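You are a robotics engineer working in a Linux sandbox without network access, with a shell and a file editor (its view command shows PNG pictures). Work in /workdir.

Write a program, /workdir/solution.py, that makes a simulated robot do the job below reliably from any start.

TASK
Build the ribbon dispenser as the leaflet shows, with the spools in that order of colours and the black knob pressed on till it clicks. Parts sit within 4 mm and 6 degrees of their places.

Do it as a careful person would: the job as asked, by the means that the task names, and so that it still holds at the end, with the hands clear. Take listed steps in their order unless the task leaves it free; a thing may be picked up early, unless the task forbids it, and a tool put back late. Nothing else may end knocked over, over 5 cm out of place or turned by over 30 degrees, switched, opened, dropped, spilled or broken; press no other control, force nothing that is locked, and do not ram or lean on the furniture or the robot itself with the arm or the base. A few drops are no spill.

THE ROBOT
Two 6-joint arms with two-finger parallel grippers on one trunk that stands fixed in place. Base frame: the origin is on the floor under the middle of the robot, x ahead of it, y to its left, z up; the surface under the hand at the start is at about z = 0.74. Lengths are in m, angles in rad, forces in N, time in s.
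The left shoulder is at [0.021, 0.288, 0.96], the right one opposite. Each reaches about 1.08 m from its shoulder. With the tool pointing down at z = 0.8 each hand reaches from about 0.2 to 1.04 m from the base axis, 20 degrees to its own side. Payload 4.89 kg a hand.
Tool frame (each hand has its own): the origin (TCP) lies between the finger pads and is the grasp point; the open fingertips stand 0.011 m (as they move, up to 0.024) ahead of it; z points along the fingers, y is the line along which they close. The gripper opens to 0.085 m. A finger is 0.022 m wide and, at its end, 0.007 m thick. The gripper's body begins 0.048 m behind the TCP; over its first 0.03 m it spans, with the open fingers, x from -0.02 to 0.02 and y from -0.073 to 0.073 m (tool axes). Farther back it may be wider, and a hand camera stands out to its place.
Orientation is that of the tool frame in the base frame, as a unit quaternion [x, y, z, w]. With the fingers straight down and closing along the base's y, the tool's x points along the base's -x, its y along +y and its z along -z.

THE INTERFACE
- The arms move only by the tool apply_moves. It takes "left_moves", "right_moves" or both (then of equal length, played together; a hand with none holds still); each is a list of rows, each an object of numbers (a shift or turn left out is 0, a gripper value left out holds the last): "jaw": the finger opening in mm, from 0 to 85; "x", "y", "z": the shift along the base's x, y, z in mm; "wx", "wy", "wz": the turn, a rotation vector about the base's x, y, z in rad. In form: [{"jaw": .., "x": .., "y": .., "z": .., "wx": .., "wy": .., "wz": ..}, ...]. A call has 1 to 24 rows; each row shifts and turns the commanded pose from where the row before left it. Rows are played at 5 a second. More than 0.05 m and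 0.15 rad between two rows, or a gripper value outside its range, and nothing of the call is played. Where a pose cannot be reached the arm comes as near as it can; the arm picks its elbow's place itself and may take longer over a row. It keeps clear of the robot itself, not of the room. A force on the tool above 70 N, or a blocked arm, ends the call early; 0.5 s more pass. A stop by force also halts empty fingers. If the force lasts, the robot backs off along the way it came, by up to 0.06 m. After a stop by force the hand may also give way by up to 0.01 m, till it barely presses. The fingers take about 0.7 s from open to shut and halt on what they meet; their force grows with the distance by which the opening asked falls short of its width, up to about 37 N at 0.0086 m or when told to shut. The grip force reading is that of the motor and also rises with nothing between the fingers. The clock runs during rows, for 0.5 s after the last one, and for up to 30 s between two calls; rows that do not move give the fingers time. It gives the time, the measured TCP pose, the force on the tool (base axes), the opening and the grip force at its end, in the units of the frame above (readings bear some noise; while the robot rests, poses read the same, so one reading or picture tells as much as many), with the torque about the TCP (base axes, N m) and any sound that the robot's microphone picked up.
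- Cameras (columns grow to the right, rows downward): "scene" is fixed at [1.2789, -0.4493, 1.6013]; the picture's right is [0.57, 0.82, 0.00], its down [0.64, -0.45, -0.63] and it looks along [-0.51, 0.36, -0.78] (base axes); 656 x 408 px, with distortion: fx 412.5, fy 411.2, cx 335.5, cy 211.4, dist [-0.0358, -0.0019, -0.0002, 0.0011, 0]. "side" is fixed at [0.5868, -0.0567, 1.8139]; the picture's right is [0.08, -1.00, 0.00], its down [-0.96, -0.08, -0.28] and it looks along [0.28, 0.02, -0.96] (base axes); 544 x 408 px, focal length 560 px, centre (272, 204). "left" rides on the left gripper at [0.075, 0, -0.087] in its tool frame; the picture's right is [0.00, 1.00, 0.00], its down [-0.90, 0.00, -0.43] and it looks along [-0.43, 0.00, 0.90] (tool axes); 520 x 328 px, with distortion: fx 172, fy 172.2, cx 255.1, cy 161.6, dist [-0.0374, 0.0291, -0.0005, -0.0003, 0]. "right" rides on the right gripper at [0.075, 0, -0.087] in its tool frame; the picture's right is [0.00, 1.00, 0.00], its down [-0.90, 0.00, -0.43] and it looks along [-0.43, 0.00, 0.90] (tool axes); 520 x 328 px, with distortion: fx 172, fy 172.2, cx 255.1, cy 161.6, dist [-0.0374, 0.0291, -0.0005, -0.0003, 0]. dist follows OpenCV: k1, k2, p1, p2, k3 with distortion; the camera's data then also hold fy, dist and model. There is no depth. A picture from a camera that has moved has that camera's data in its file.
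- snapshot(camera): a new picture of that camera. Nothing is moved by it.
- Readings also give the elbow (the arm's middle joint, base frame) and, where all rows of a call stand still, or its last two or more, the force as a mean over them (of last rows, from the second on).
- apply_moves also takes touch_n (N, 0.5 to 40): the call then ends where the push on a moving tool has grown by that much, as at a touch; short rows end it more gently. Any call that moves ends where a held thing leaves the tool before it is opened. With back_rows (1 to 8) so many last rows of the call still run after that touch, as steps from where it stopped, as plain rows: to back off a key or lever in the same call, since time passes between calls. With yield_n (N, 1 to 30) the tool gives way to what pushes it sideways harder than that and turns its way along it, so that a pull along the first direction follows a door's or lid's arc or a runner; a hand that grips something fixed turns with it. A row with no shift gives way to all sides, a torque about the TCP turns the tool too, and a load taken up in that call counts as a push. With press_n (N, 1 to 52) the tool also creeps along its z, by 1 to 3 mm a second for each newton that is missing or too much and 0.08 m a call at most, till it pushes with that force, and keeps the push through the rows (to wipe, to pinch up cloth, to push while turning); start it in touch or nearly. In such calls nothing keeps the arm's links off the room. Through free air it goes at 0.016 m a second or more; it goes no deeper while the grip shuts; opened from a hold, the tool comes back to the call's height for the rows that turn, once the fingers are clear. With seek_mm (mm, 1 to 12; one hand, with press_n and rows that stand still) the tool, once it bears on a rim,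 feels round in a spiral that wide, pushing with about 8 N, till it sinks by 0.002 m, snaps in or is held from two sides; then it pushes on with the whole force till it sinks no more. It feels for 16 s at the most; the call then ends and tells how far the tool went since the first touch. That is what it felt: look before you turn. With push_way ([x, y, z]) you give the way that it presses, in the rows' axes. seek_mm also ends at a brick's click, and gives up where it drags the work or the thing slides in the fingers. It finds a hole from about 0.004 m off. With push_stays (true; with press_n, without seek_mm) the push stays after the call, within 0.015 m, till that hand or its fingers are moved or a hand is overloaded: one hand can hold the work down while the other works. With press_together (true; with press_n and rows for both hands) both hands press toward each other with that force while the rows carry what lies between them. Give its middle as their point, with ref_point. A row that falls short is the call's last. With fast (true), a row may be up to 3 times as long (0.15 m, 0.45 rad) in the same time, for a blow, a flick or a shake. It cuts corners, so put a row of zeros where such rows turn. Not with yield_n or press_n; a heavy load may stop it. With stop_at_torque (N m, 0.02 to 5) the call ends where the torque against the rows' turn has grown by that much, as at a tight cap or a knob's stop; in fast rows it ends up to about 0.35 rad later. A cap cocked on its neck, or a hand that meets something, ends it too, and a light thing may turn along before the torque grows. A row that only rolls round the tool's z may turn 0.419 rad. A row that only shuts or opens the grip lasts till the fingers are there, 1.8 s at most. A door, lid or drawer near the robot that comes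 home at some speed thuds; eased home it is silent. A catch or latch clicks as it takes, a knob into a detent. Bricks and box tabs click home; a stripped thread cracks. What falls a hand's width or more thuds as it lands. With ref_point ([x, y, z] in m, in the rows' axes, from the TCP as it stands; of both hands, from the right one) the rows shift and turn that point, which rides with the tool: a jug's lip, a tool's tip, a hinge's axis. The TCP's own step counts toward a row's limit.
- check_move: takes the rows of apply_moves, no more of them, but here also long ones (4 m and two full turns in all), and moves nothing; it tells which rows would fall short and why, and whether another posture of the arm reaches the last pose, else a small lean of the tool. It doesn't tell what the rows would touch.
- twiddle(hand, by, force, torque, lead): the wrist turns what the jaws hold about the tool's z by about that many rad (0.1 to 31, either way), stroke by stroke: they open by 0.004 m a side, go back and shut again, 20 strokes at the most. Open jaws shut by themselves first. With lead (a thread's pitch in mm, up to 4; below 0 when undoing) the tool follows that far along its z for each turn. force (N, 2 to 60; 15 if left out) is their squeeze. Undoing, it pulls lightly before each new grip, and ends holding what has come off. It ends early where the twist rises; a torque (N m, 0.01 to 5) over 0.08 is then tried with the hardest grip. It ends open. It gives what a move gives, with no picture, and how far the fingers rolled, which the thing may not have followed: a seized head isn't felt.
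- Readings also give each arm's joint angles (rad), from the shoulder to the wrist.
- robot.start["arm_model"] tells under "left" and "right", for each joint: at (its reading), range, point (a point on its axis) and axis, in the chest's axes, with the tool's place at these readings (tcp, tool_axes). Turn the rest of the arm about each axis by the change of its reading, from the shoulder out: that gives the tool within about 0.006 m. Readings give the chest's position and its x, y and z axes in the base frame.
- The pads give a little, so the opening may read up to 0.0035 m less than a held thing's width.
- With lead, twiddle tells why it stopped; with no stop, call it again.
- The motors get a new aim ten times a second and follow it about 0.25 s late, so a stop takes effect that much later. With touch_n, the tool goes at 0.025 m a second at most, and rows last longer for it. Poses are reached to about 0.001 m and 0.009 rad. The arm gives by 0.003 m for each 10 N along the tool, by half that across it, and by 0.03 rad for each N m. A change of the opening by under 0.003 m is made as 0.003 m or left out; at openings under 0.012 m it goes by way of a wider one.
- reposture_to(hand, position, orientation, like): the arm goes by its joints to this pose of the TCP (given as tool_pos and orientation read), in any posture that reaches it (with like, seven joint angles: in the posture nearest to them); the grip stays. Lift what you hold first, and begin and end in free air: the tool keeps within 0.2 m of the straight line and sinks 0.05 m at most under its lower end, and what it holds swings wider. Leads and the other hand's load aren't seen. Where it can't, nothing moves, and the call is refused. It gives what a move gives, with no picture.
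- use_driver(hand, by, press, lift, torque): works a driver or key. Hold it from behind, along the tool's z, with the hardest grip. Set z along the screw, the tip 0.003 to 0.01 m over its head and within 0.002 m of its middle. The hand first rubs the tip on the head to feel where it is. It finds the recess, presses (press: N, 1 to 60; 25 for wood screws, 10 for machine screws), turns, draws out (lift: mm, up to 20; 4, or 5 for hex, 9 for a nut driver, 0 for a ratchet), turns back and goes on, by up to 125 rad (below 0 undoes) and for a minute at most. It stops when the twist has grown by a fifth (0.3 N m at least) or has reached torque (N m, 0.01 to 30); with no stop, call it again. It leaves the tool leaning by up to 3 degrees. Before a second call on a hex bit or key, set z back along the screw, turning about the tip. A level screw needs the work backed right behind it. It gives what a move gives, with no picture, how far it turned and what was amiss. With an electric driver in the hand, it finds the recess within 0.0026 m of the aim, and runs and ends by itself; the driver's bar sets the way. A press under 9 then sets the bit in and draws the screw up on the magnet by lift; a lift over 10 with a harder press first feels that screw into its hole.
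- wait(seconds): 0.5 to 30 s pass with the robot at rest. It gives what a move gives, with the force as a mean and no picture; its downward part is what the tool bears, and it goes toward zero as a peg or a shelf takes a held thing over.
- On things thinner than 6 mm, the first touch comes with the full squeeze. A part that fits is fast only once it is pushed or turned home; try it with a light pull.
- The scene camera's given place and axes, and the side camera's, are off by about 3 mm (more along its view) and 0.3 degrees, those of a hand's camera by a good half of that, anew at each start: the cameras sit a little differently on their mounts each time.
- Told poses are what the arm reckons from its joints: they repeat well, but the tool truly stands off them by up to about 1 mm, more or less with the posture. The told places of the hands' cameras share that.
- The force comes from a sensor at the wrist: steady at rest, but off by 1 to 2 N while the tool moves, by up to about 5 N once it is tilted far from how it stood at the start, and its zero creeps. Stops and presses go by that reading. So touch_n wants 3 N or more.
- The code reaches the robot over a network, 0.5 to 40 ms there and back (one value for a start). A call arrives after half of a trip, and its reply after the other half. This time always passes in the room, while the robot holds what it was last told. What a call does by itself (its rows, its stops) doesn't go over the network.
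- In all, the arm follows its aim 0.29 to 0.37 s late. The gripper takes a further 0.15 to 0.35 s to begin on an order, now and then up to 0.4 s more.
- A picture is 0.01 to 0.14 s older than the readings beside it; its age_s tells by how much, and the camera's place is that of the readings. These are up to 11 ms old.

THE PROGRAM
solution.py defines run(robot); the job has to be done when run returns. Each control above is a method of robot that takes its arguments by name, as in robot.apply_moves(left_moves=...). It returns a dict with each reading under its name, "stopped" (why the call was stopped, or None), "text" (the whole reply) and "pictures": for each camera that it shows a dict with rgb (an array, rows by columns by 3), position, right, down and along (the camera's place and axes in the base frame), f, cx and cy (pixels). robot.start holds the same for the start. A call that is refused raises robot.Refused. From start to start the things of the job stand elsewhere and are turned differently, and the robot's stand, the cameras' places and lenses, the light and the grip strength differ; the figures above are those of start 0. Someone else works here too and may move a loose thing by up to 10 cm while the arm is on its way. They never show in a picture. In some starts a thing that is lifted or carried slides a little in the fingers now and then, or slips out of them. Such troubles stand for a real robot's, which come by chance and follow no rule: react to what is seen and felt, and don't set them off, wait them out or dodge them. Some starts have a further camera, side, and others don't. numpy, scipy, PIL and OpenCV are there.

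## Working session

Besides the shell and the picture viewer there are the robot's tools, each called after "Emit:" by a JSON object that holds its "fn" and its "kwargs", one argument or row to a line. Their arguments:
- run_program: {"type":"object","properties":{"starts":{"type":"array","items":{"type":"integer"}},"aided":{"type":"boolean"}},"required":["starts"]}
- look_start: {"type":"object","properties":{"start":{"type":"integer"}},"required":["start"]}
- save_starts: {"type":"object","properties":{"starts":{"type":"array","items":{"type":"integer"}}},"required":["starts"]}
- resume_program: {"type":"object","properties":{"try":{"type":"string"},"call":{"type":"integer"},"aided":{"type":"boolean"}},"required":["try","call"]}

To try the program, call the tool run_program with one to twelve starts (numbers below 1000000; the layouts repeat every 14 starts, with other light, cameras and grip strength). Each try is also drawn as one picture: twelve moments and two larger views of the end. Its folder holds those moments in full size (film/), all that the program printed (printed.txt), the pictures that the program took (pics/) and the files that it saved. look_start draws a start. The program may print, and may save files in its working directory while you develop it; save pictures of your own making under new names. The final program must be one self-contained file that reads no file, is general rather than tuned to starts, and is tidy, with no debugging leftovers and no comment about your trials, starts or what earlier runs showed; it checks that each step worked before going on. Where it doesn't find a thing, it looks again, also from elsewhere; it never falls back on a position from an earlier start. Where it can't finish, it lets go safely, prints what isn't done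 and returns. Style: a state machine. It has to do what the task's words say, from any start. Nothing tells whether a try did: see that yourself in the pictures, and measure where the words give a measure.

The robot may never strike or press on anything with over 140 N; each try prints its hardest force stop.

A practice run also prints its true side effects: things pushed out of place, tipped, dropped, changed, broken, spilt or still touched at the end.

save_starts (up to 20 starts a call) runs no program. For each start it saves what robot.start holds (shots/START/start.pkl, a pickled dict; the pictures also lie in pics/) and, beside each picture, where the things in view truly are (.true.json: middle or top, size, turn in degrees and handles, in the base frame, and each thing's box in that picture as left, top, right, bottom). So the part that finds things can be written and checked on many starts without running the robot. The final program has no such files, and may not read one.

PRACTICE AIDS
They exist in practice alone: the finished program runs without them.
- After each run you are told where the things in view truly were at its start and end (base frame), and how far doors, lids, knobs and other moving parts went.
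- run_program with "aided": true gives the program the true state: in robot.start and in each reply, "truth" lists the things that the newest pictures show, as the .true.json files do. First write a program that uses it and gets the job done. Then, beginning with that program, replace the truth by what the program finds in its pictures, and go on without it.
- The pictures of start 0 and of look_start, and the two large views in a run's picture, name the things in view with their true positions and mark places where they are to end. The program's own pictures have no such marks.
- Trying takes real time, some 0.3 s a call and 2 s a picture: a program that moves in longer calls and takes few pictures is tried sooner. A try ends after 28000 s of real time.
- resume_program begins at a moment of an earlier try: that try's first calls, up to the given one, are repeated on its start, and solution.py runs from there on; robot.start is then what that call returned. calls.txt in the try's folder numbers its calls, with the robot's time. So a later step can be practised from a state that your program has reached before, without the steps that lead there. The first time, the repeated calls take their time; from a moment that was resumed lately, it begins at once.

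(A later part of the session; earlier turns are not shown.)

View /workdir/v/side0.png

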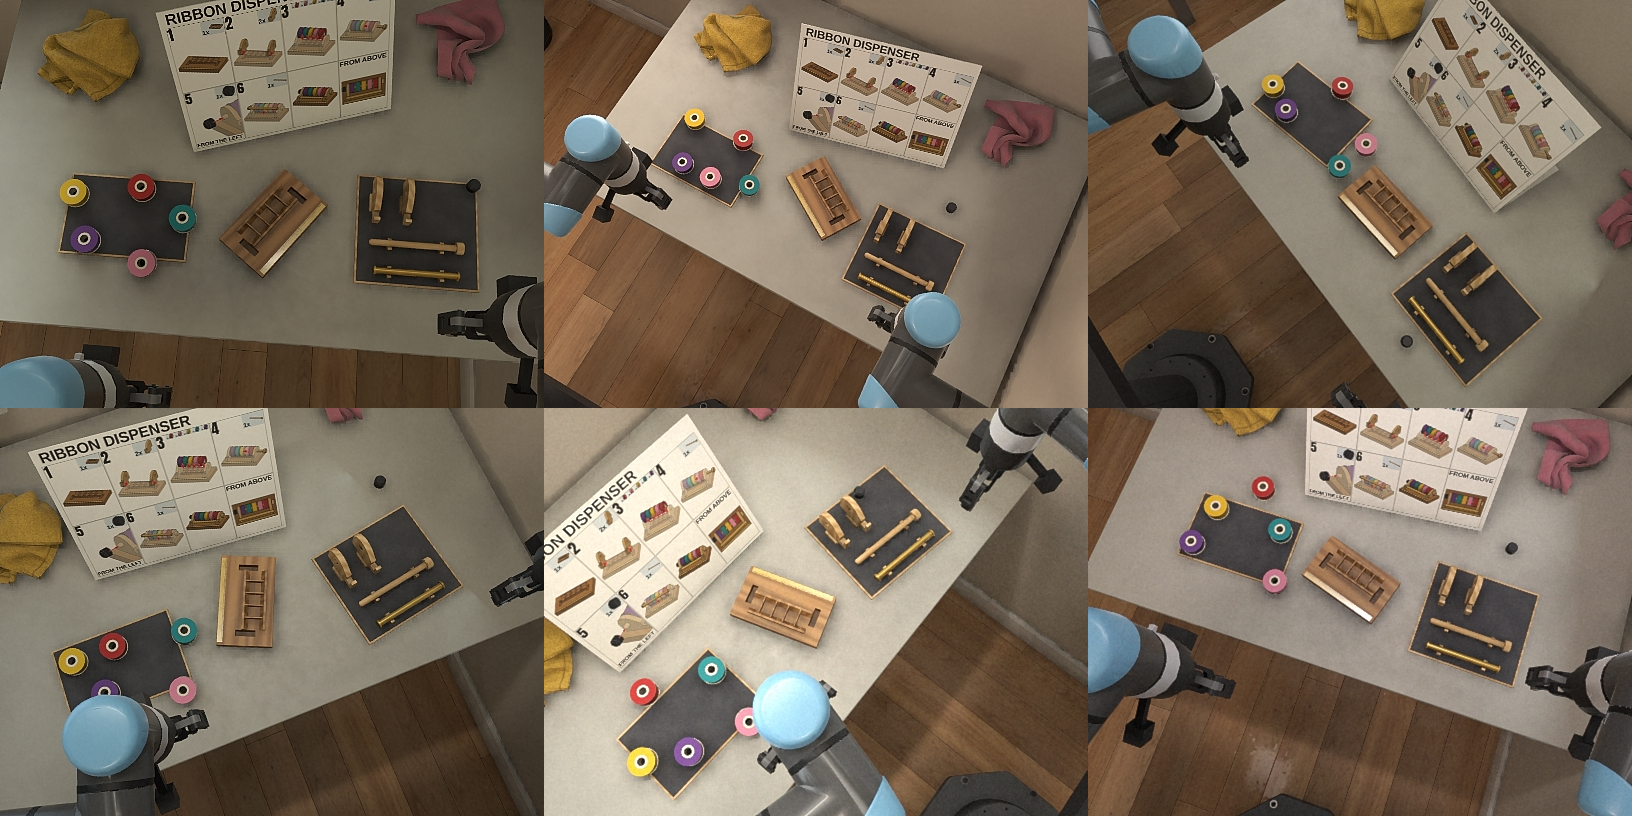

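View /workdir/v/side1.png

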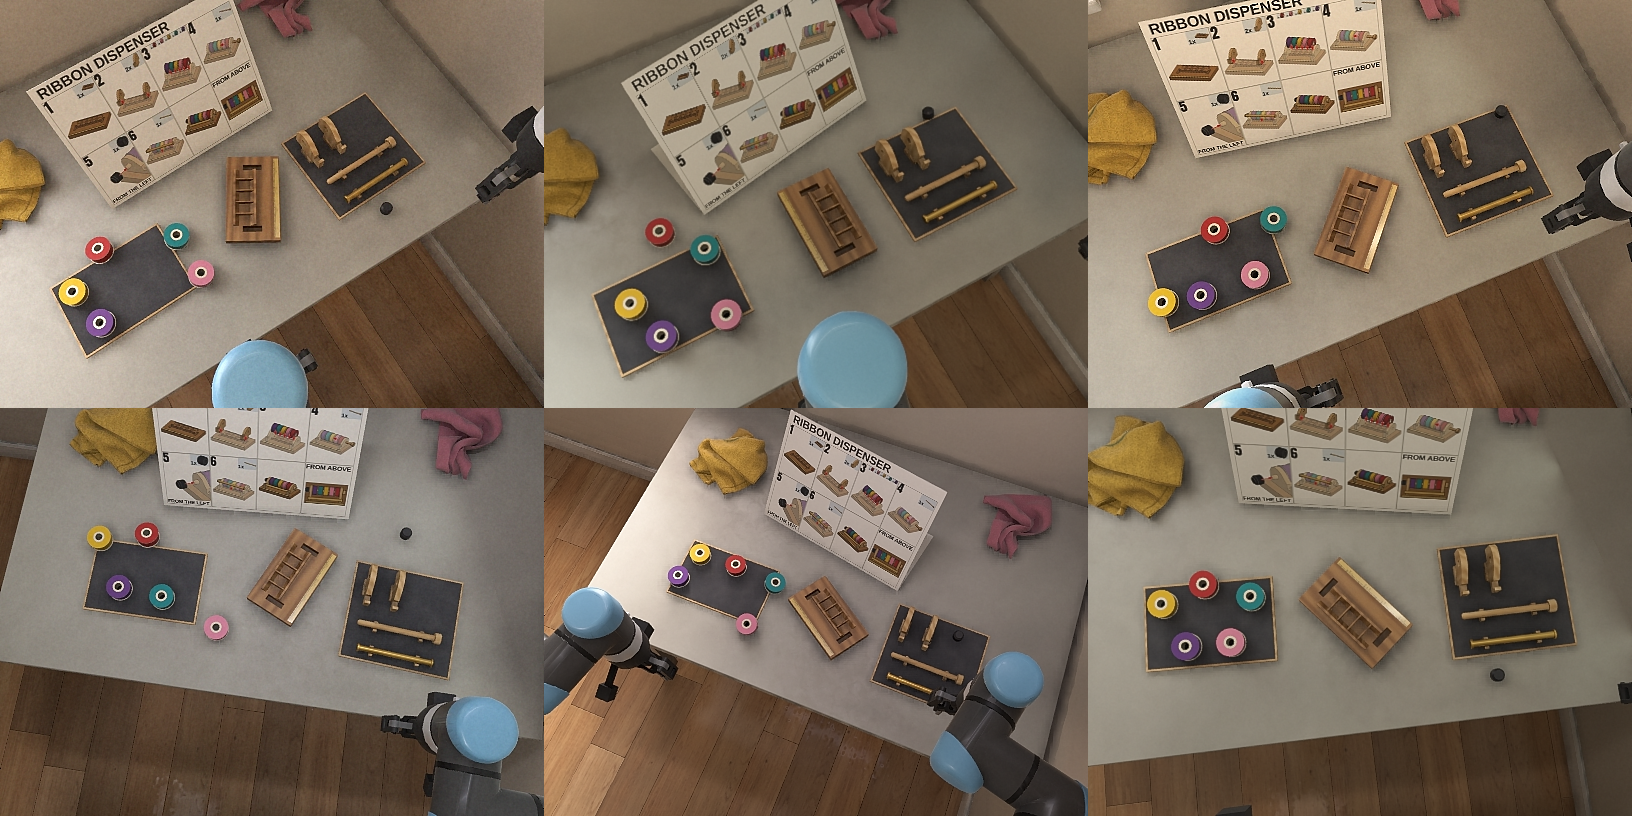

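View /workdir/v/scene0.png

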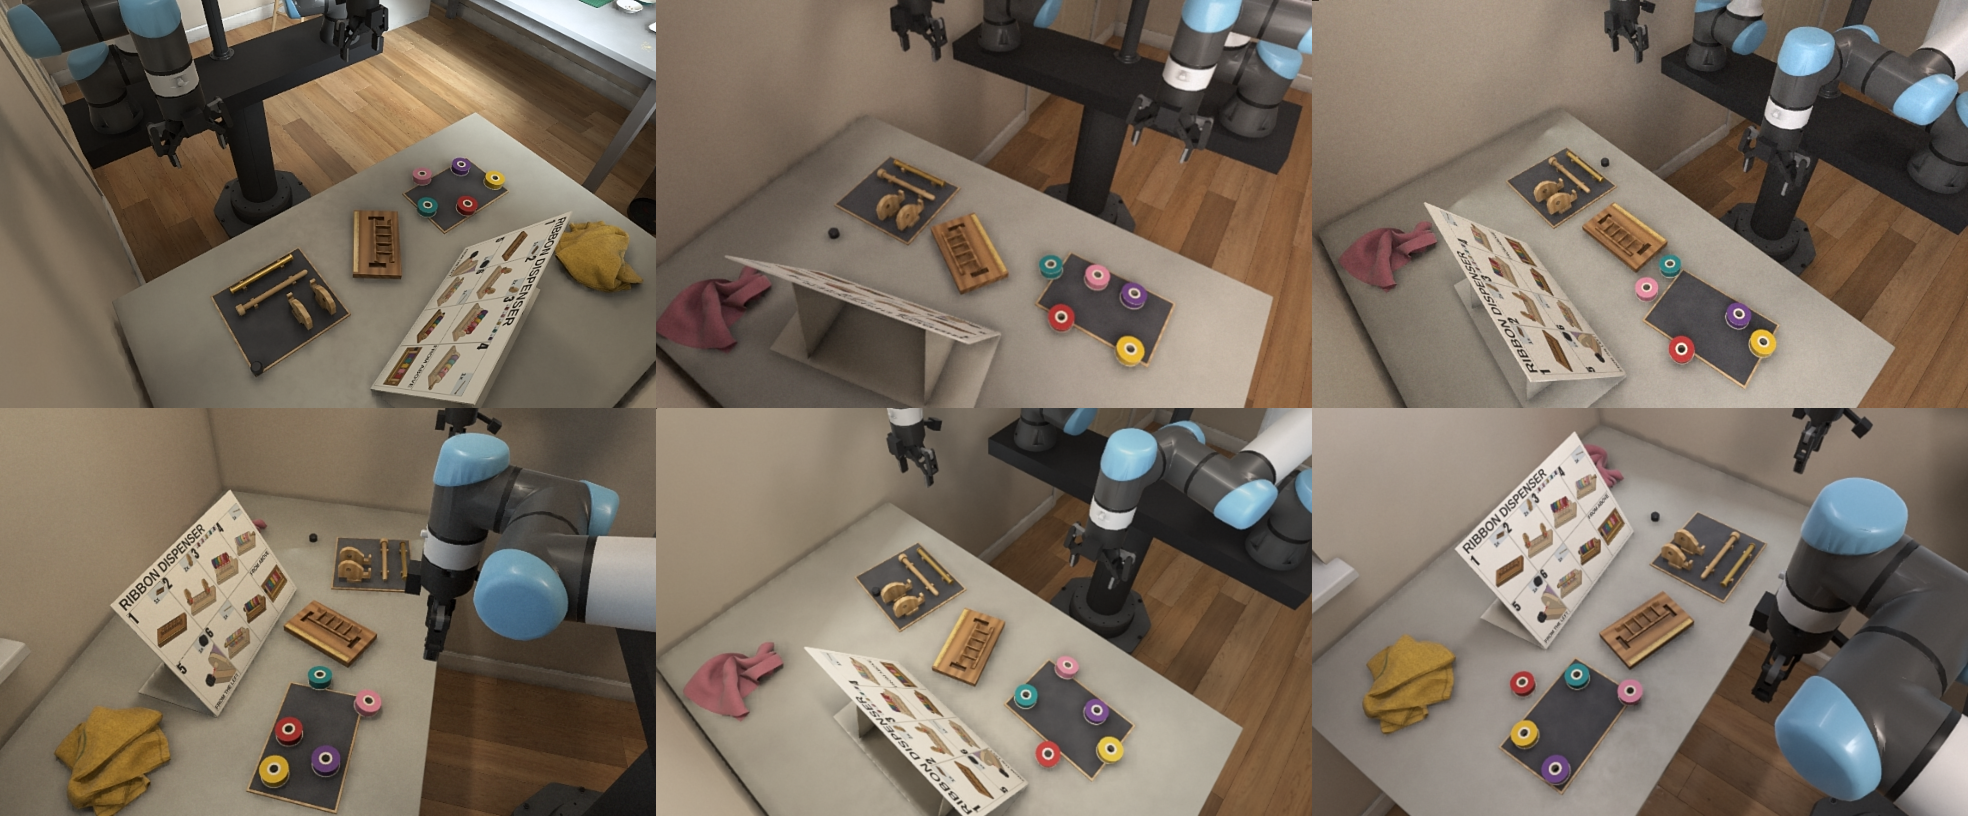

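```bash
cd /workdir; mkdir -p dev; cat > dev/base.py <<'E'
import numpy as np, cv2, pickle, time
from scipy.spatial.transform import Rotation as Rot
def Rz(a): return Rot.from_rotvec([0,0,a]).as_matrix()
def Ry(a): return Rot.from_rotvec([0,a,0]).as_matrix()
def Rx(a): return Rot.from_rotvec([a,0,0]).as_matrix()
DOWN=np.diag([-1.,1,-1])
D=np.radians
class B:
    def __init__(s,robot):
        s.r=robot; s.last=robot.start; s.log=[]
    def pose(s,h):
        return np.array(s.last[h+'_tool_pos']),Rot.from_quat(s.last[h+'_orientation']).as_matrix()
    def rows(s,h,p,R,jaw=None,step=.045,rstep=.14):
        p0,R0=s.pose(h)
        if R is None: R=R0
        d=np.array(p)-p0; w=Rot.from_matrix(R@R0.T).as_rotvec()
        n=max(1,int(np.ceil(max(np.linalg.norm(d)/step,np.linalg.norm(w)/rstep))))
        row=dict(x=d[0]*1e3/n,y=d[1]*1e3/n,z=d[2]*1e3/n,wx=w[0]/n,wy=w[1]/n,wz=w[2]/n)
        if jaw is not None: row['jaw']=jaw
        return [dict(row) for _ in range(n)]
    def mv(s,h,p,R=None,jaw=None,step=.045,**kw):
        rows=s.rows(h,p,R,jaw,step)
        for i in range(0,len(rows),24):
            s.last=s.r.apply_moves(**{h+'_moves':rows[i:i+24]},**kw)
            if s.last['stopped']: print('STOP',s.last['stopped']); break
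        q,Q=s.pose(h)
        print(h,'t',s.last['t'],'err',np.round((q-p)*1e3,1),'rot',None if R is None else np.round(Rot.from_matrix(Q@R.T).as_rotvec(),3),'F',s.last[h+'_contact_force'])
        return s.last
    def jaw(s,h,w):
        s.last=s.r.apply_moves(**{h+'_moves':[{'jaw':w}]})
        print(h,'jaw',w,s.last[h+'_grip_width'],s.last[h+'_finger_force'])
    def snap(s,c,tag=''):
        o=s.r.snapshot(camera=c)
        s.log.append(dict(tag=tag,cam=c,pic=o['pictures'][c],read={k:v for k,v in s.last.items() if k!='pictures'},truth=o.get('truth')))
        return o
    def save(s):
        pickle.dump(s.log,open('log.pkl','wb'))
    def look(s,h,target,dist,az,el,tag='',roll=0):
        # camera looks at target from direction az (where the camera looks toward), pitch el below the horizon
        along=np.array([np.cos(az)*np.cos(el),np.sin(az)*np.cos(el),-np.sin(el)])
        a=np.arctan2(.43,.9026)
        R=Rz(az)@Ry(-(np.pi/2-el-a))@DOWN
        R=Rot.from_rotvec(along*roll).as_matrix()@R
        c=np.array(target)-along*dist
        p=c-R@np.array([.075,0,-.087])
        s.mv(h,p,R)
        s.snap(h,tag)
E
cat > dev/e1.py <<'E'
def run(robot):
    b=B(robot)
    o=robot.snapshot(camera='right'); print(o.keys()); print(o['text'][:1500])
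    b.mv('left',[.62,.3,1.0],DOWN); print(b.last.keys(), b.last['pictures'].keys()); print(b.last['text'])
    b.look('left',[1.16,.0,.86],.22,D(0),D(20),'leaflet')
    b.look('left',[1.16,.1,.82],.16,D(0),D(20),'leaflet')
    b.look('left',[1.16,-.1,.82],.16,D(0),D(20),'leaflet')
    b.mv('left',[.75,.3,.95],DOWN)
    b.look('left',[.76,.208,.757],.15,D(0),D(50),'spool')
    b.look('left',[.796,.323,.757],.15,D(0),D(30),'spool')
    b.mv('left',[.62,.3,1.0],DOWN)
    b.look('right',[.86,-.036,.76],.17,D(0),D(60),'base')
    b.look('right',[.86,-.036,.76],.17,D(53),D(60),'base')
    b.look('right',[.86,-.036,.76],.17,D(53),D(30),'base')
    b.look('right',[.86,-.036,.76],.17,D(-37),D(30),'base')
    b.mv('right',[.75,-.3,.95],DOWN)
    b.look('right',[.915,-.262,.78],.17,D(0),D(45),'cheek')
    b.look('right',[.915,-.292,.78],.17,D(60),D(40),'cheek')
    b.look('right',[.915,-.292,.78],.16,D(90),D(20),'cheek')
    b.mv('right',[.75,-.3,.95],DOWN)
    b.look('right',[.81,-.312,.76],.15,D(0),D(60),'rods')
    b.look('right',[.965,-.426,.756],.145,D(0),D(30),'knob')
    b.mv('right',[.65,-.3,1.0],DOWN)
    b.save()
E
cat dev/base.py dev/e1.py > solution.py
```

```text
(no output)
```

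Emit:
{"fn": "run_program", "kwargs": {
  "starts": [0],
  "aided": true
}}

```text
start 0: the program ran to its end; ended at 44 s after 35 calls; force stops 0; side effects: none; picture: runs/002_start0/film.png
truly, at the start (base frame, m): dispenser base middle [0.86, -0.036, 0.755], turned -37.0 degrees; purple satin spool middle [0.796, 0.323, 0.757], turned -57.0 degrees; teal satin spool middle [0.852, 0.141, 0.757], turned -79.0 degrees; yellow satin spool middle [0.888, 0.361, 0.757], turned 167.0 degrees; pink satin spool middle [0.76, 0.208, 0.755], turned 63.0 degrees; red satin spool middle [0.909, 0.23, 0.757], turned -5.0 degrees; beech cheek middle [0.915, -0.232, 0.777], turned -90.0 degrees; beech cheek middle [0.915, -0.292, 0.777], turned -90.0 degrees; spindle middle [0.834, -0.312, 0.76], turned 0.0 degrees; brass guide bar middle [0.78, -0.312, 0.76], turned 180.0 degrees; end knob middle [0.965, -0.426, 0.756], turned 131.0 degrees; frame board middle [0.865, -0.317, 0.749], turned -90.0 degrees
truly, at the end (base frame, m): dispenser base middle [0.86, -0.036, 0.755], turned -37.0 degrees; purple satin spool middle [0.796, 0.323, 0.757], turned -57.0 degrees; teal satin spool middle [0.852, 0.141, 0.757], turned -79.0 degrees; yellow satin spool middle [0.888, 0.361, 0.757], turned 167.0 degrees; pink satin spool middle [0.76, 0.208, 0.755], turned 63.0 degrees; red satin spool middle [0.909, 0.23, 0.757], turned -5.0 degrees; beech cheek middle [0.915, -0.232, 0.777], turned -90.0 degrees; beech cheek middle [0.915, -0.292, 0.777], turned -90.0 degrees; spindle middle [0.834, -0.312, 0.76], turned 0.0 degrees; brass guide bar middle [0.78, -0.312, 0.76], turned 180.0 degrees; end knob middle [0.965, -0.426, 0.756], turned 131.0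 degrees; frame board middle [0.865, -0.317, 0.749], turned -90.0 degrees; spool board middle [0.852, 0.253, 0.743], turned -90.0 degrees
bout the tool's z of", 'chest position', 'chest axes', 'truth', 'pictures']) dict_keys([])
t: 1.7
left_tool_pos: [0.6202, 0.3002, 1.0]
left_orientation: [0.0, 1.0, -0.002, -0.001]
left_contact_force: [0.2, -0.6, 0.1]
left_ft_torque: [0.09, 0.04, 0.0]
left_grip_width: 0.0851
left_finger_force: 0.1
left_joint angles: [-0.026, 0.209, 0.0, 1.709, 1.916, 1.567, -0.026]
left_elbow: [0.149, 0.4149, 1.376]
right_tool_pos: [0.6561, -0.331, 1.0616]
right_orientation: [0.001, 1.0, -0.001, 0.001]
right_contact_force: [0.1, 0.0, 0.1]
right_ft_torque: [0.0, 0.02, 0.01]
right_grip_width: 0.0851
right_finger_force: 0.0
right_joint angles: [-0.075, 0.241, 0.0, 1.506, 1.749, 1.573, -0.073]
right_elbow: [0.1618, -0.4209, 1.3731]
left joints allow a turn about the tool's z of: [2.967, -2.967]
chest position: [0.0001, -0.0002, 0.9599]
chest axes: [[1.0, 0.0, 0.0], [0.0, 1.0, 0.0001], [0.0, -0.0001, 1.0]]
left t 4.8 err [-42.   26.6   7.1] rot [0.    0.067 0.004] F [0.2, -2.1, 1.5]
left t 5.7 err [-95.7 -69.6  64.5] rot [-0.002  0.064  0.004] F [0.5, -2.2, 1.1]
left t 6.6 err [-95.1 129.7  63.5] rot [-0.002  0.062  0.004] F [0.1, -2.2, 1.1]
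left t 10.1 err [ 0.8 -0.1  0.8] rot [ 0.    -0.004 -0.004] F [0.3, -0.4, -0.3]
left t 11.5 err [-0.4 -0.5 -0. ] rot [ 0.     0.005 -0.002] F [0.0, -0.6, 0.7]
left t 12.9 err [-0.2  0.3 -0. ] rot [-0.001 -0.     0.004] F [0.2, -1.8, 0.7]
left t 15.8 err [ 0.  -0.6 -0.5] rot [-0.002 -0.002  0.002] F [0.4, 0.0, -0.1]
right t 18.6 err [ 0.3 -0.2 -0.3] rot [-0.     0.003  0.002] F [0.4, 0.4, 0.6]
right t 20.7 err [ 0.4 -0.5  0.2] rot [ 0.001 -0.001  0.   ] F [0.8, 0.0, 0.3]
right t 22.2 err [-0.2 -0.3  1. ] rot [ 0.005 -0.001 -0.001] F [1.9, -0.6, 2.1]
right t 25.4 err [ 0.2 -0.1 -1. ] rot [ 0.003 -0.001 -0.003] F [1.5, -0.4, 2.2]
right t 28.5 err [-0.3  0.1  0. ] rot [-0.002  0.     0.004] F [0.4, 0.4, 0.0]
right t 30.3 err [0.4 0.1 0. ] rot [0.002 0.003 0.002] F [1.3, -0.9, 2.0]
right t 32.6 err [0.1 0.4 0.3] rot [ 0.    -0.004 -0.004] F [1.4, -0.5, 1.6]
STOP stopped in row 5 (right hand): the arm was blocked; the commanded pose is now the measured one
right t 34.5 err [-0.8  2.3 -0.3] rot [-0.03   0.007 -0.04 ] F [1.2, 0.0, 0.8]
right t 37.5 err [-1.3  0.2  0.6] rot [ 0.004  0.002 -0.004] F [0.5, 0.0, 0.2]
right t 39.8 err [ 0.1 -0.9 -0.4] rot [-0.     0.001  0.008] F [0.8, -0.2, 0.8]
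right t 41.5 err [-0.1 -0.5  0.1] rot [ 0.003  0.004 -0.001] F [1.9, -0.8, 2.8]
right t 43.9 err [-0.4  0.6  0. ] rot [-0.006 -0.01  -0.004] F [0.5, 0.2, -0.1]
```

```bash
cd /workdir; ls runs/002_start0 runs/002_start0/pics | head -60 | tr '\n' ' '; head -c 2500 runs/002_start0/printed.txt; echo; sed -n 1,6p runs/002_start0/calls.txt | cut -c1-300
cat > dev/mont.py <<'E'
import sys,pickle,numpy as np,cv2
def mont(ims,out,cols=2,scale=1.0):
    ims=[cv2.resize(i,None,fx=scale,fy=scale,interpolation=cv2.INTER_CUBIC) if scale!=1 else i for i in ims]
    h=max(i.shape[0] for i in ims); w=max(i.shape[1] for i in ims)
    rows=(len(ims)+cols-1)//cols
    M=np.zeros((rows*h,cols*w,3),np.uint8)
    for k,i in enumerate(ims): M[k//cols*h:k//cols*h+i.shape[0],k%cols*w:k%cols*w+i.shape[1]]=i
    cv2.imwrite(out,M[:,:,::-1])
E
python3 - <<'E'
import sys; sys.path.insert(0,'dev')
from mont import *
L=pickle.load(open('runs/002_start0/log.pkl','rb'))
mont([l['pic']['rgb'] for l in L],'v/a.png',cols=4,scale=.8)
E
```

```text
runs/002_start0: calls.txt film film.png log.pkl pics printed.txt solution.py  runs/002_start0/pics: 000_left.json 000_left.png 000_right.json 000_right.png 000_scene.json 000_scene.png 000_side.json 000_side.png 001_right.json 001_right.png 004_left.json 004_left.png 007_left.json 007_left.png 009_left.json 009_left.png 013_left.json 013_left.png 015_left.json 015_left.png 019_right.json 019_right.png 021_right.json 021_right.png 023_right.json 023_right.png 026_right.json 026_right.png 029_right.json 029_right.png 032_right.json 032_right.png 034_right.json 034_right.png 038_right.json 038_right.png 040_right.json 040_right.png dict_keys(['stopped', 'text', 'taken', 'truth', 'pictures'])
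taken
left t 1.7 err [0.2 0.2 0. ] rot [-0.004  0.002  0.   ] F [0.2, -0.6, 0.1]
dict_keys(['stopped', 'text', 't', 'left_tool_pos', 'left_orientation', 'left_contact_force', 'left_ft_torque', 'left_grip_width', 'left_finger_force', 'left_joint angles', 'left_elbow', 'right_tool_pos', 'right_orientation', 'right_contact_force', 'right_ft_torque', 'right_grip_width', 'right_finger_force', 'right_joint angles', 'right_elbow', "left joints allow a turn about the tool's z of", 'chest position', 'chest axes', 'truth', 'pictures']) dict_keys([])
t: 1.7
left_tool_pos: [0.6202, 0.3002, 1.0]
left_orientation: [0.0, 1.0, -0.002, -0.001]
left_contact_force: [0.2, -0.6, 0.1]
left_ft_torque: [0.09, 0.04, 0.0]
left_grip_width: 0.0851
left_finger_force: 0.1
left_joint angles: [-0.026, 0.209, 0.0, 1.709, 1.916, 1.567, -0.026]
left_elbow: [0.149, 0.4149, 1.376]
right_tool_pos: [0.6561, -0.331, 1.0616]
right_orientation: [0.001, 1.0, -0.001, 0.001]
right_contact_force: [0.1, 0.0, 0.1]
right_ft_torque: [0.0, 0.02, 0.01]
right_grip_width: 0.0851
right_finger_force: 0.0
right_joint angles: [-0.075, 0.241, 0.0, 1.506, 1.749, 1.573, -0.073]
right_elbow: [0.1618, -0.4209, 1.3731]
left joints allow a turn about the tool's z of: [2.967, -2.967]
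chest position: [0.0001, -0.0002, 0.9599]
chest axes: [[1.0, 0.0, 0.0], [0.0, 1.0, 0.0001], [0.0, -0.0001, 1.0]]
left t 4.8 err [-42.   26.6   7.1] rot [0.    0.067 0.004] F [0.2, -2.1, 1.5]
left t 5.7 err [-95.7 -69.6  64.5] rot [-0.002  0.064  0.004] F [0.5, -2.2, 1.1]
left t 6.6 err [-95.1 129.7  63.5] rot [-0.002  0.062  0.004] F [0.1, -2.2, 1.1]
left t 10.1 err [ 0.8 -0.1  0.8] rot [ 0.    -0.004 -0.004] F [0.3, -0.4, -0.3]
left t 11.5 err [-0.4 -0.5 -0. ] rot [ 0.     0.005 -0.002] F [0.0, -0.6, 0.7]
left t 12.9 err [-0.2  0.3 -0. ] rot [-0.001 -0.     0.004] F [0.2, -1.8, 0.7]
left t 15.8 err [ 0.  -0.6 -0.5] rot [-0.002 -0.002  0.002] F [0.4, 0.0, -0.1]
right t 18.6 err [ 0.3 -0.2 -0.3] rot [-0.     0.003  0.002] F [0.4, 0.4, 0.6]
right t 20.7 err [ 0.4 -0.5  0.2] rot [ 0.001 -0.001  0.   ] F [0.8, 0.0, 0.3]
right t 22.2 err [-0.2 -0.3  1. ] rot [ 0.005 -0.001 -0.001] F [1.9, -0.6, 2.1]
right t 25.4 err [ 0.2 -0.1 -1. ] rot [ 0.003 -0.001 -0.003] F [1.5, -0.4, 2.2]
right t 28.5 err [-0.3  0.1  0. ] rot [-0.002  0.     0.004] F [0.4, 0.4, 0.0]
right t 30.3 err [0.4 0.1 0. ] rot [0.002 0.003 0.002] F [1.3, -0.9, 2.0]
right t 32.6 err [0.1 0.4 0.3] rot [ 0.    -0.004 -0.004] F
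1 0.1 s snapshot
2 1.7 s apply_moves
3 4.8 s apply_moves
4 4.9 s snapshot
5 5.7 s apply_moves
6 5.8 s snapshot
```

View /workdir/v/a.png

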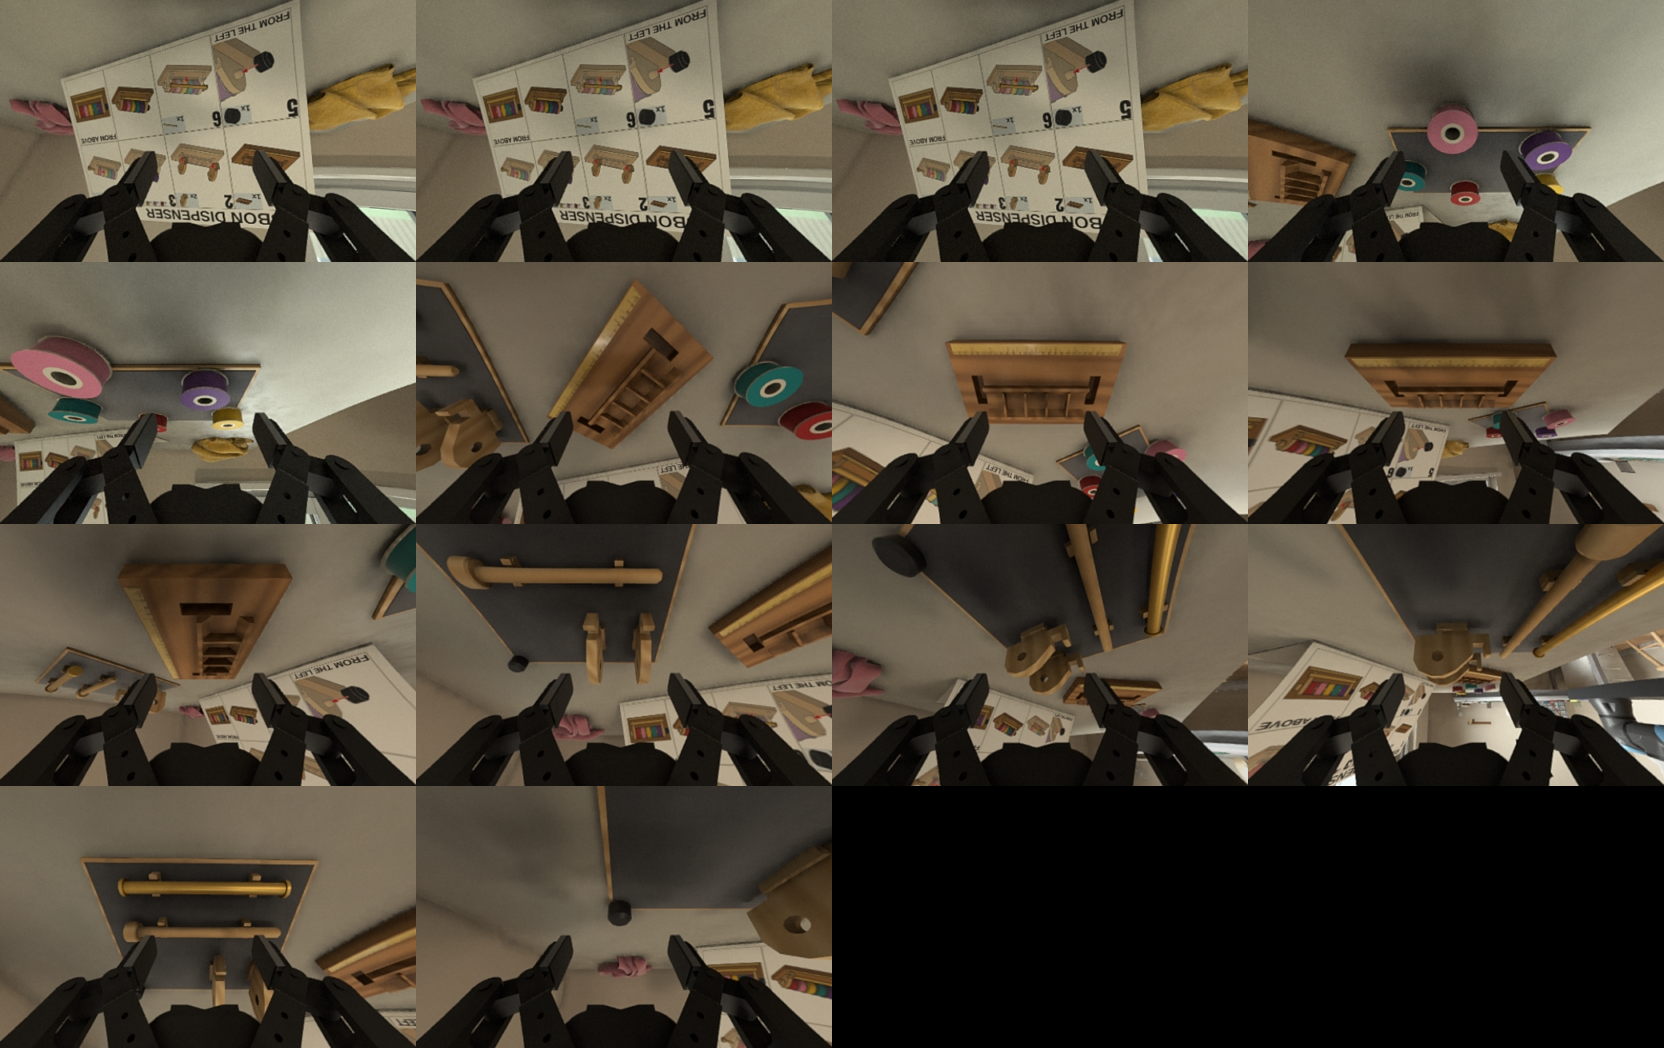

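```bash
cd /workdir; python3 - <<'E'
import sys; sys.path.insert(0,'dev')
from mont import *
L=pickle.load(open('runs/002_start0/log.pkl','rb'))
def c(i,x0,y0,x1,y1,g=1.6):
    im=L[i]['pic']['rgb'][y0:y1,x0:x1][::-1,::-1].astype(float)*g
    s=min(800/im.shape[1],500/im.shape[0])
    return cv2.resize(np.clip(im,0,255).astype(np.uint8),None,fx=s,fy=s,interpolation=cv2.INTER_CUBIC)
mont([c(0,70,10,380,190),c(4,0,70,310,220),c(8,130,30,380,200),c(5,150,10,390,240),c(11,190,110,350,210,2),c(10,200,110,340,220,2)],'v/a.png',cols=2)
E
```

```text
(no output)
```

View /workdir/v/a.png

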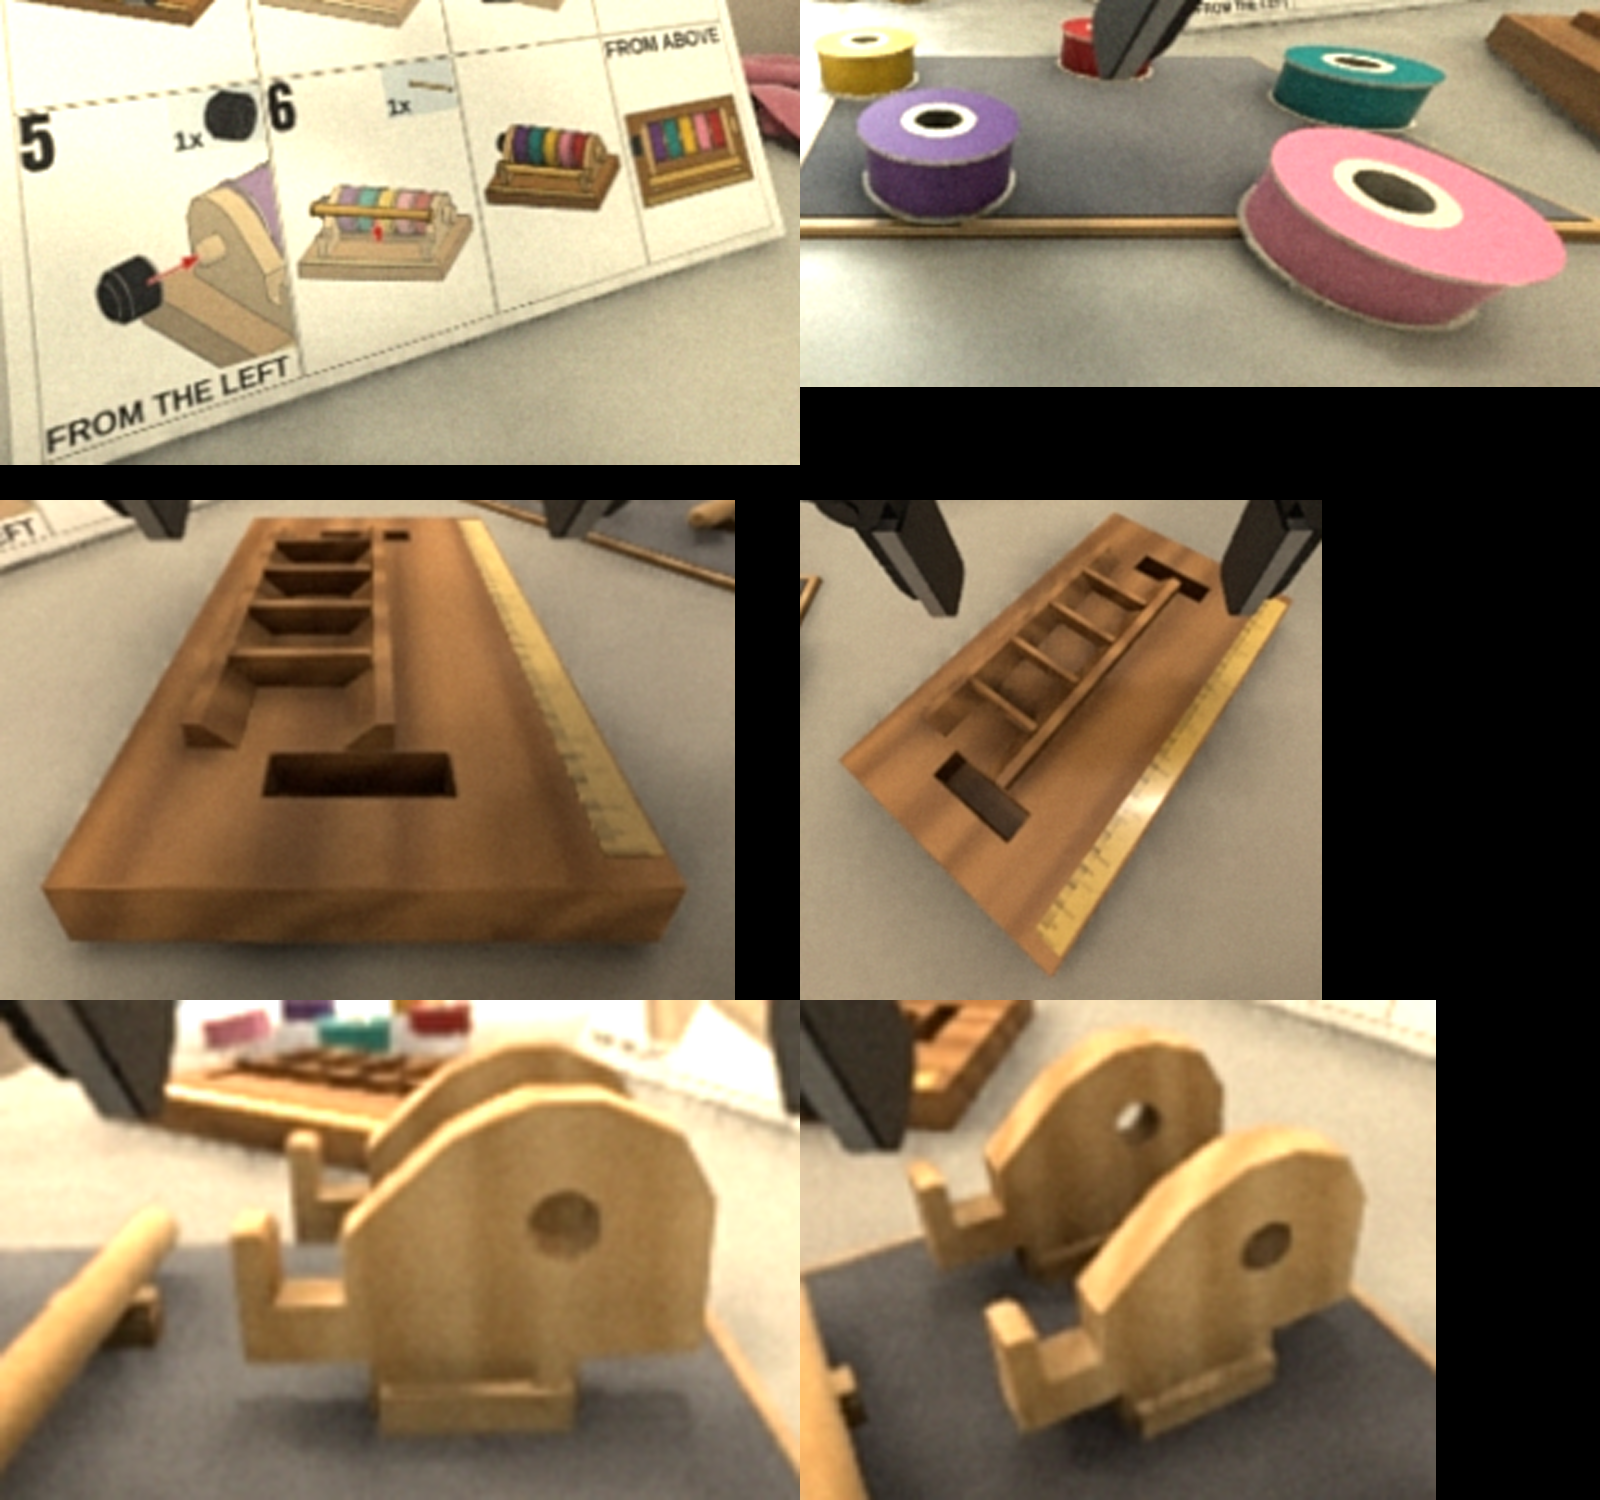

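View /workdir/runs/002_start0/film.png

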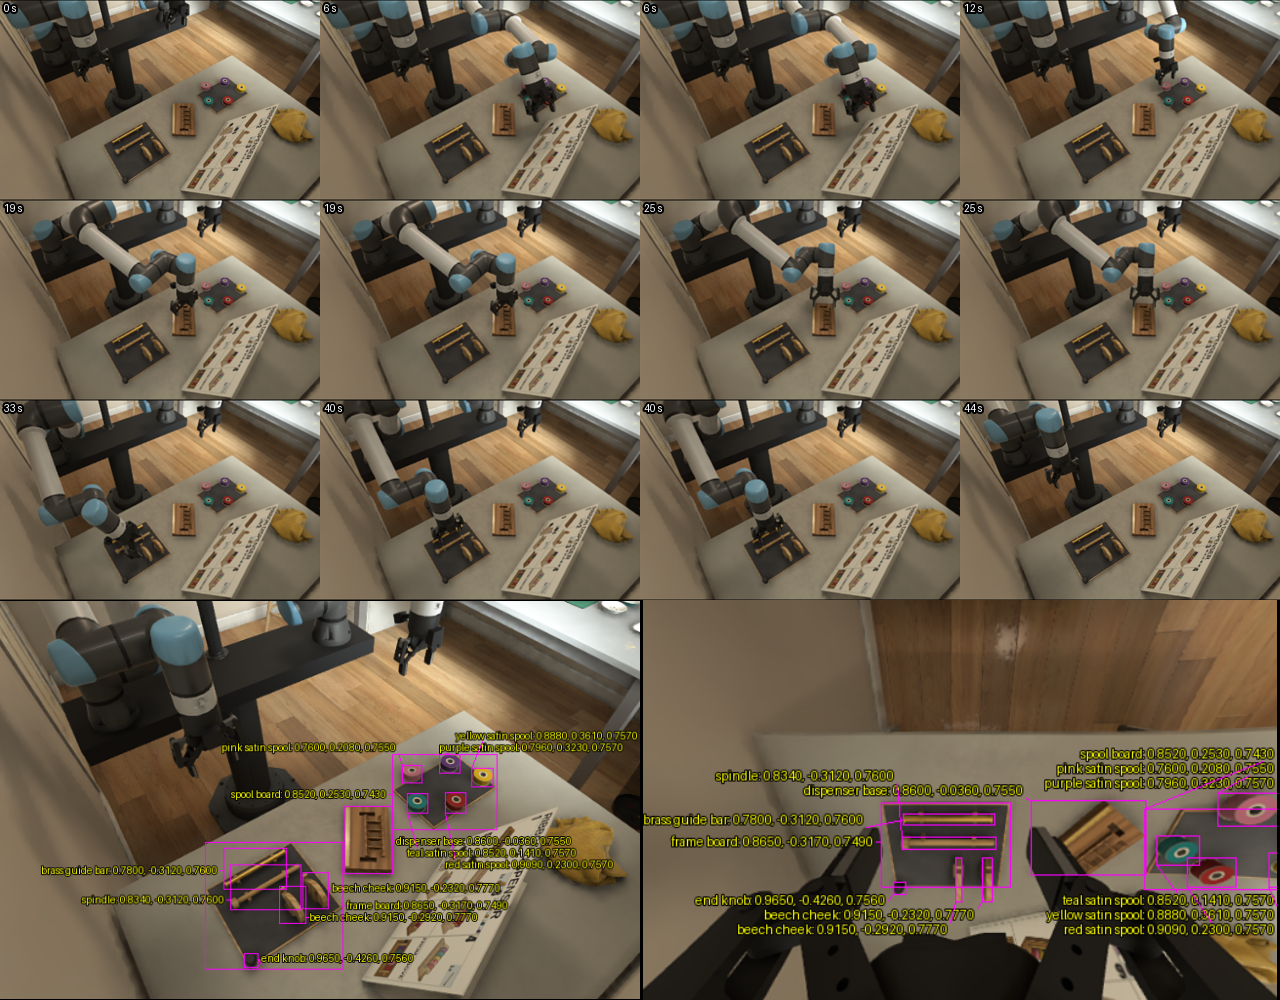

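```bash
cd /workdir; cat > dev/vt.py <<'E'
import numpy as np, cv2, pickle
from base import *
from mont import mont
def proj(c,P):
    P=np.asarray(P,float); d=P-np.asarray(c['position'])
    z=d@c['along']; x=d@c['right']/z; y=d@c['down']/z
    if 'dist' in c:
        k1,k2,p1,p2,k3=c['dist']; r2=x*x+y*y; s=1+k1*r2+k2*r2*r2+k3*r2**3
        x,y=x*s+2*p1*x*y+p2*(r2+2*x*x), y*s+p1*(r2+2*y*y)+2*p2*x*y
    return np.stack([c['f']*x+c['cx'],c.get('fy',c['f'])*y+c['cy']],-1)
def rect(c,o,ax,ay,xr,yr,res=.2,gain=1.6,grid=10,off=0.):
    xs=np.arange(xr[0],xr[1],res); ys=np.arange(yr[1],yr[0],-res)
    X,Y=np.meshgrid(xs,ys)
    P=np.asarray(o)+X[...,None]*1e-3*np.asarray(ax)+Y[...,None]*1e-3*np.asarray(ay)
    uv=(proj(c,P)-off).astype(np.float32)
    im=cv2.remap(c['rgb'],uv[...,0],uv[...,1],cv2.INTER_CUBIC)
    im=np.clip(im*gain,0,255).astype(np.uint8)
    if grid:
        for gx in range(int(np.ceil(xr[0]/grid))*grid,int(xr[1]),grid):
            i=int(round((gx-xr[0])/res))
            cv2.putText(im,str(gx),(i-8,12),0,.35,(0,255,255),1)
            for gy in range(int(np.ceil(yr[0]/grid))*grid,int(yr[1]),grid):
                j=int(round((yr[1]-gy)/res)); cv2.drawMarker(im,(i,j),(0,255,255),cv2.MARKER_CROSS,5,1)
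        for gy in range(int(np.ceil(yr[0]/grid))*grid,int(yr[1]),grid):
            cv2.putText(im,str(gy),(0,int((yr[1]-gy)/res)+4),0,.35,(0,255,255),1)
    return im
E
cd dev; python3 - <<'E'
from vt import *
L=pickle.load(open('../runs/002_start0/log.pkl','rb'))
R=Rz(D(-37))
a=rect(L[5]['pic'],[.86,-.036,.760],R[:,0],R[:,1],(-105,105),(-65,65),.27)
b=rect(L[6]['pic'],[.86,-.036,.760],R[:,0],R[:,1],(-105,105),(-65,65),.27)
c=rect(L[8]['pic'],np.array([.86,-.036,.74])-R[:,0]*.062,-R[:,1],R[:,2],(-65,65),(-10,60),.167)
d=rect(L[11]['pic'],[.915,-.298,.746],[1,0,0],[0,0,1],(-55,55),(-5,70),.15,2)
mont([a,b,c,d],'../v/a.png')
E
```

```text
(no output)
```

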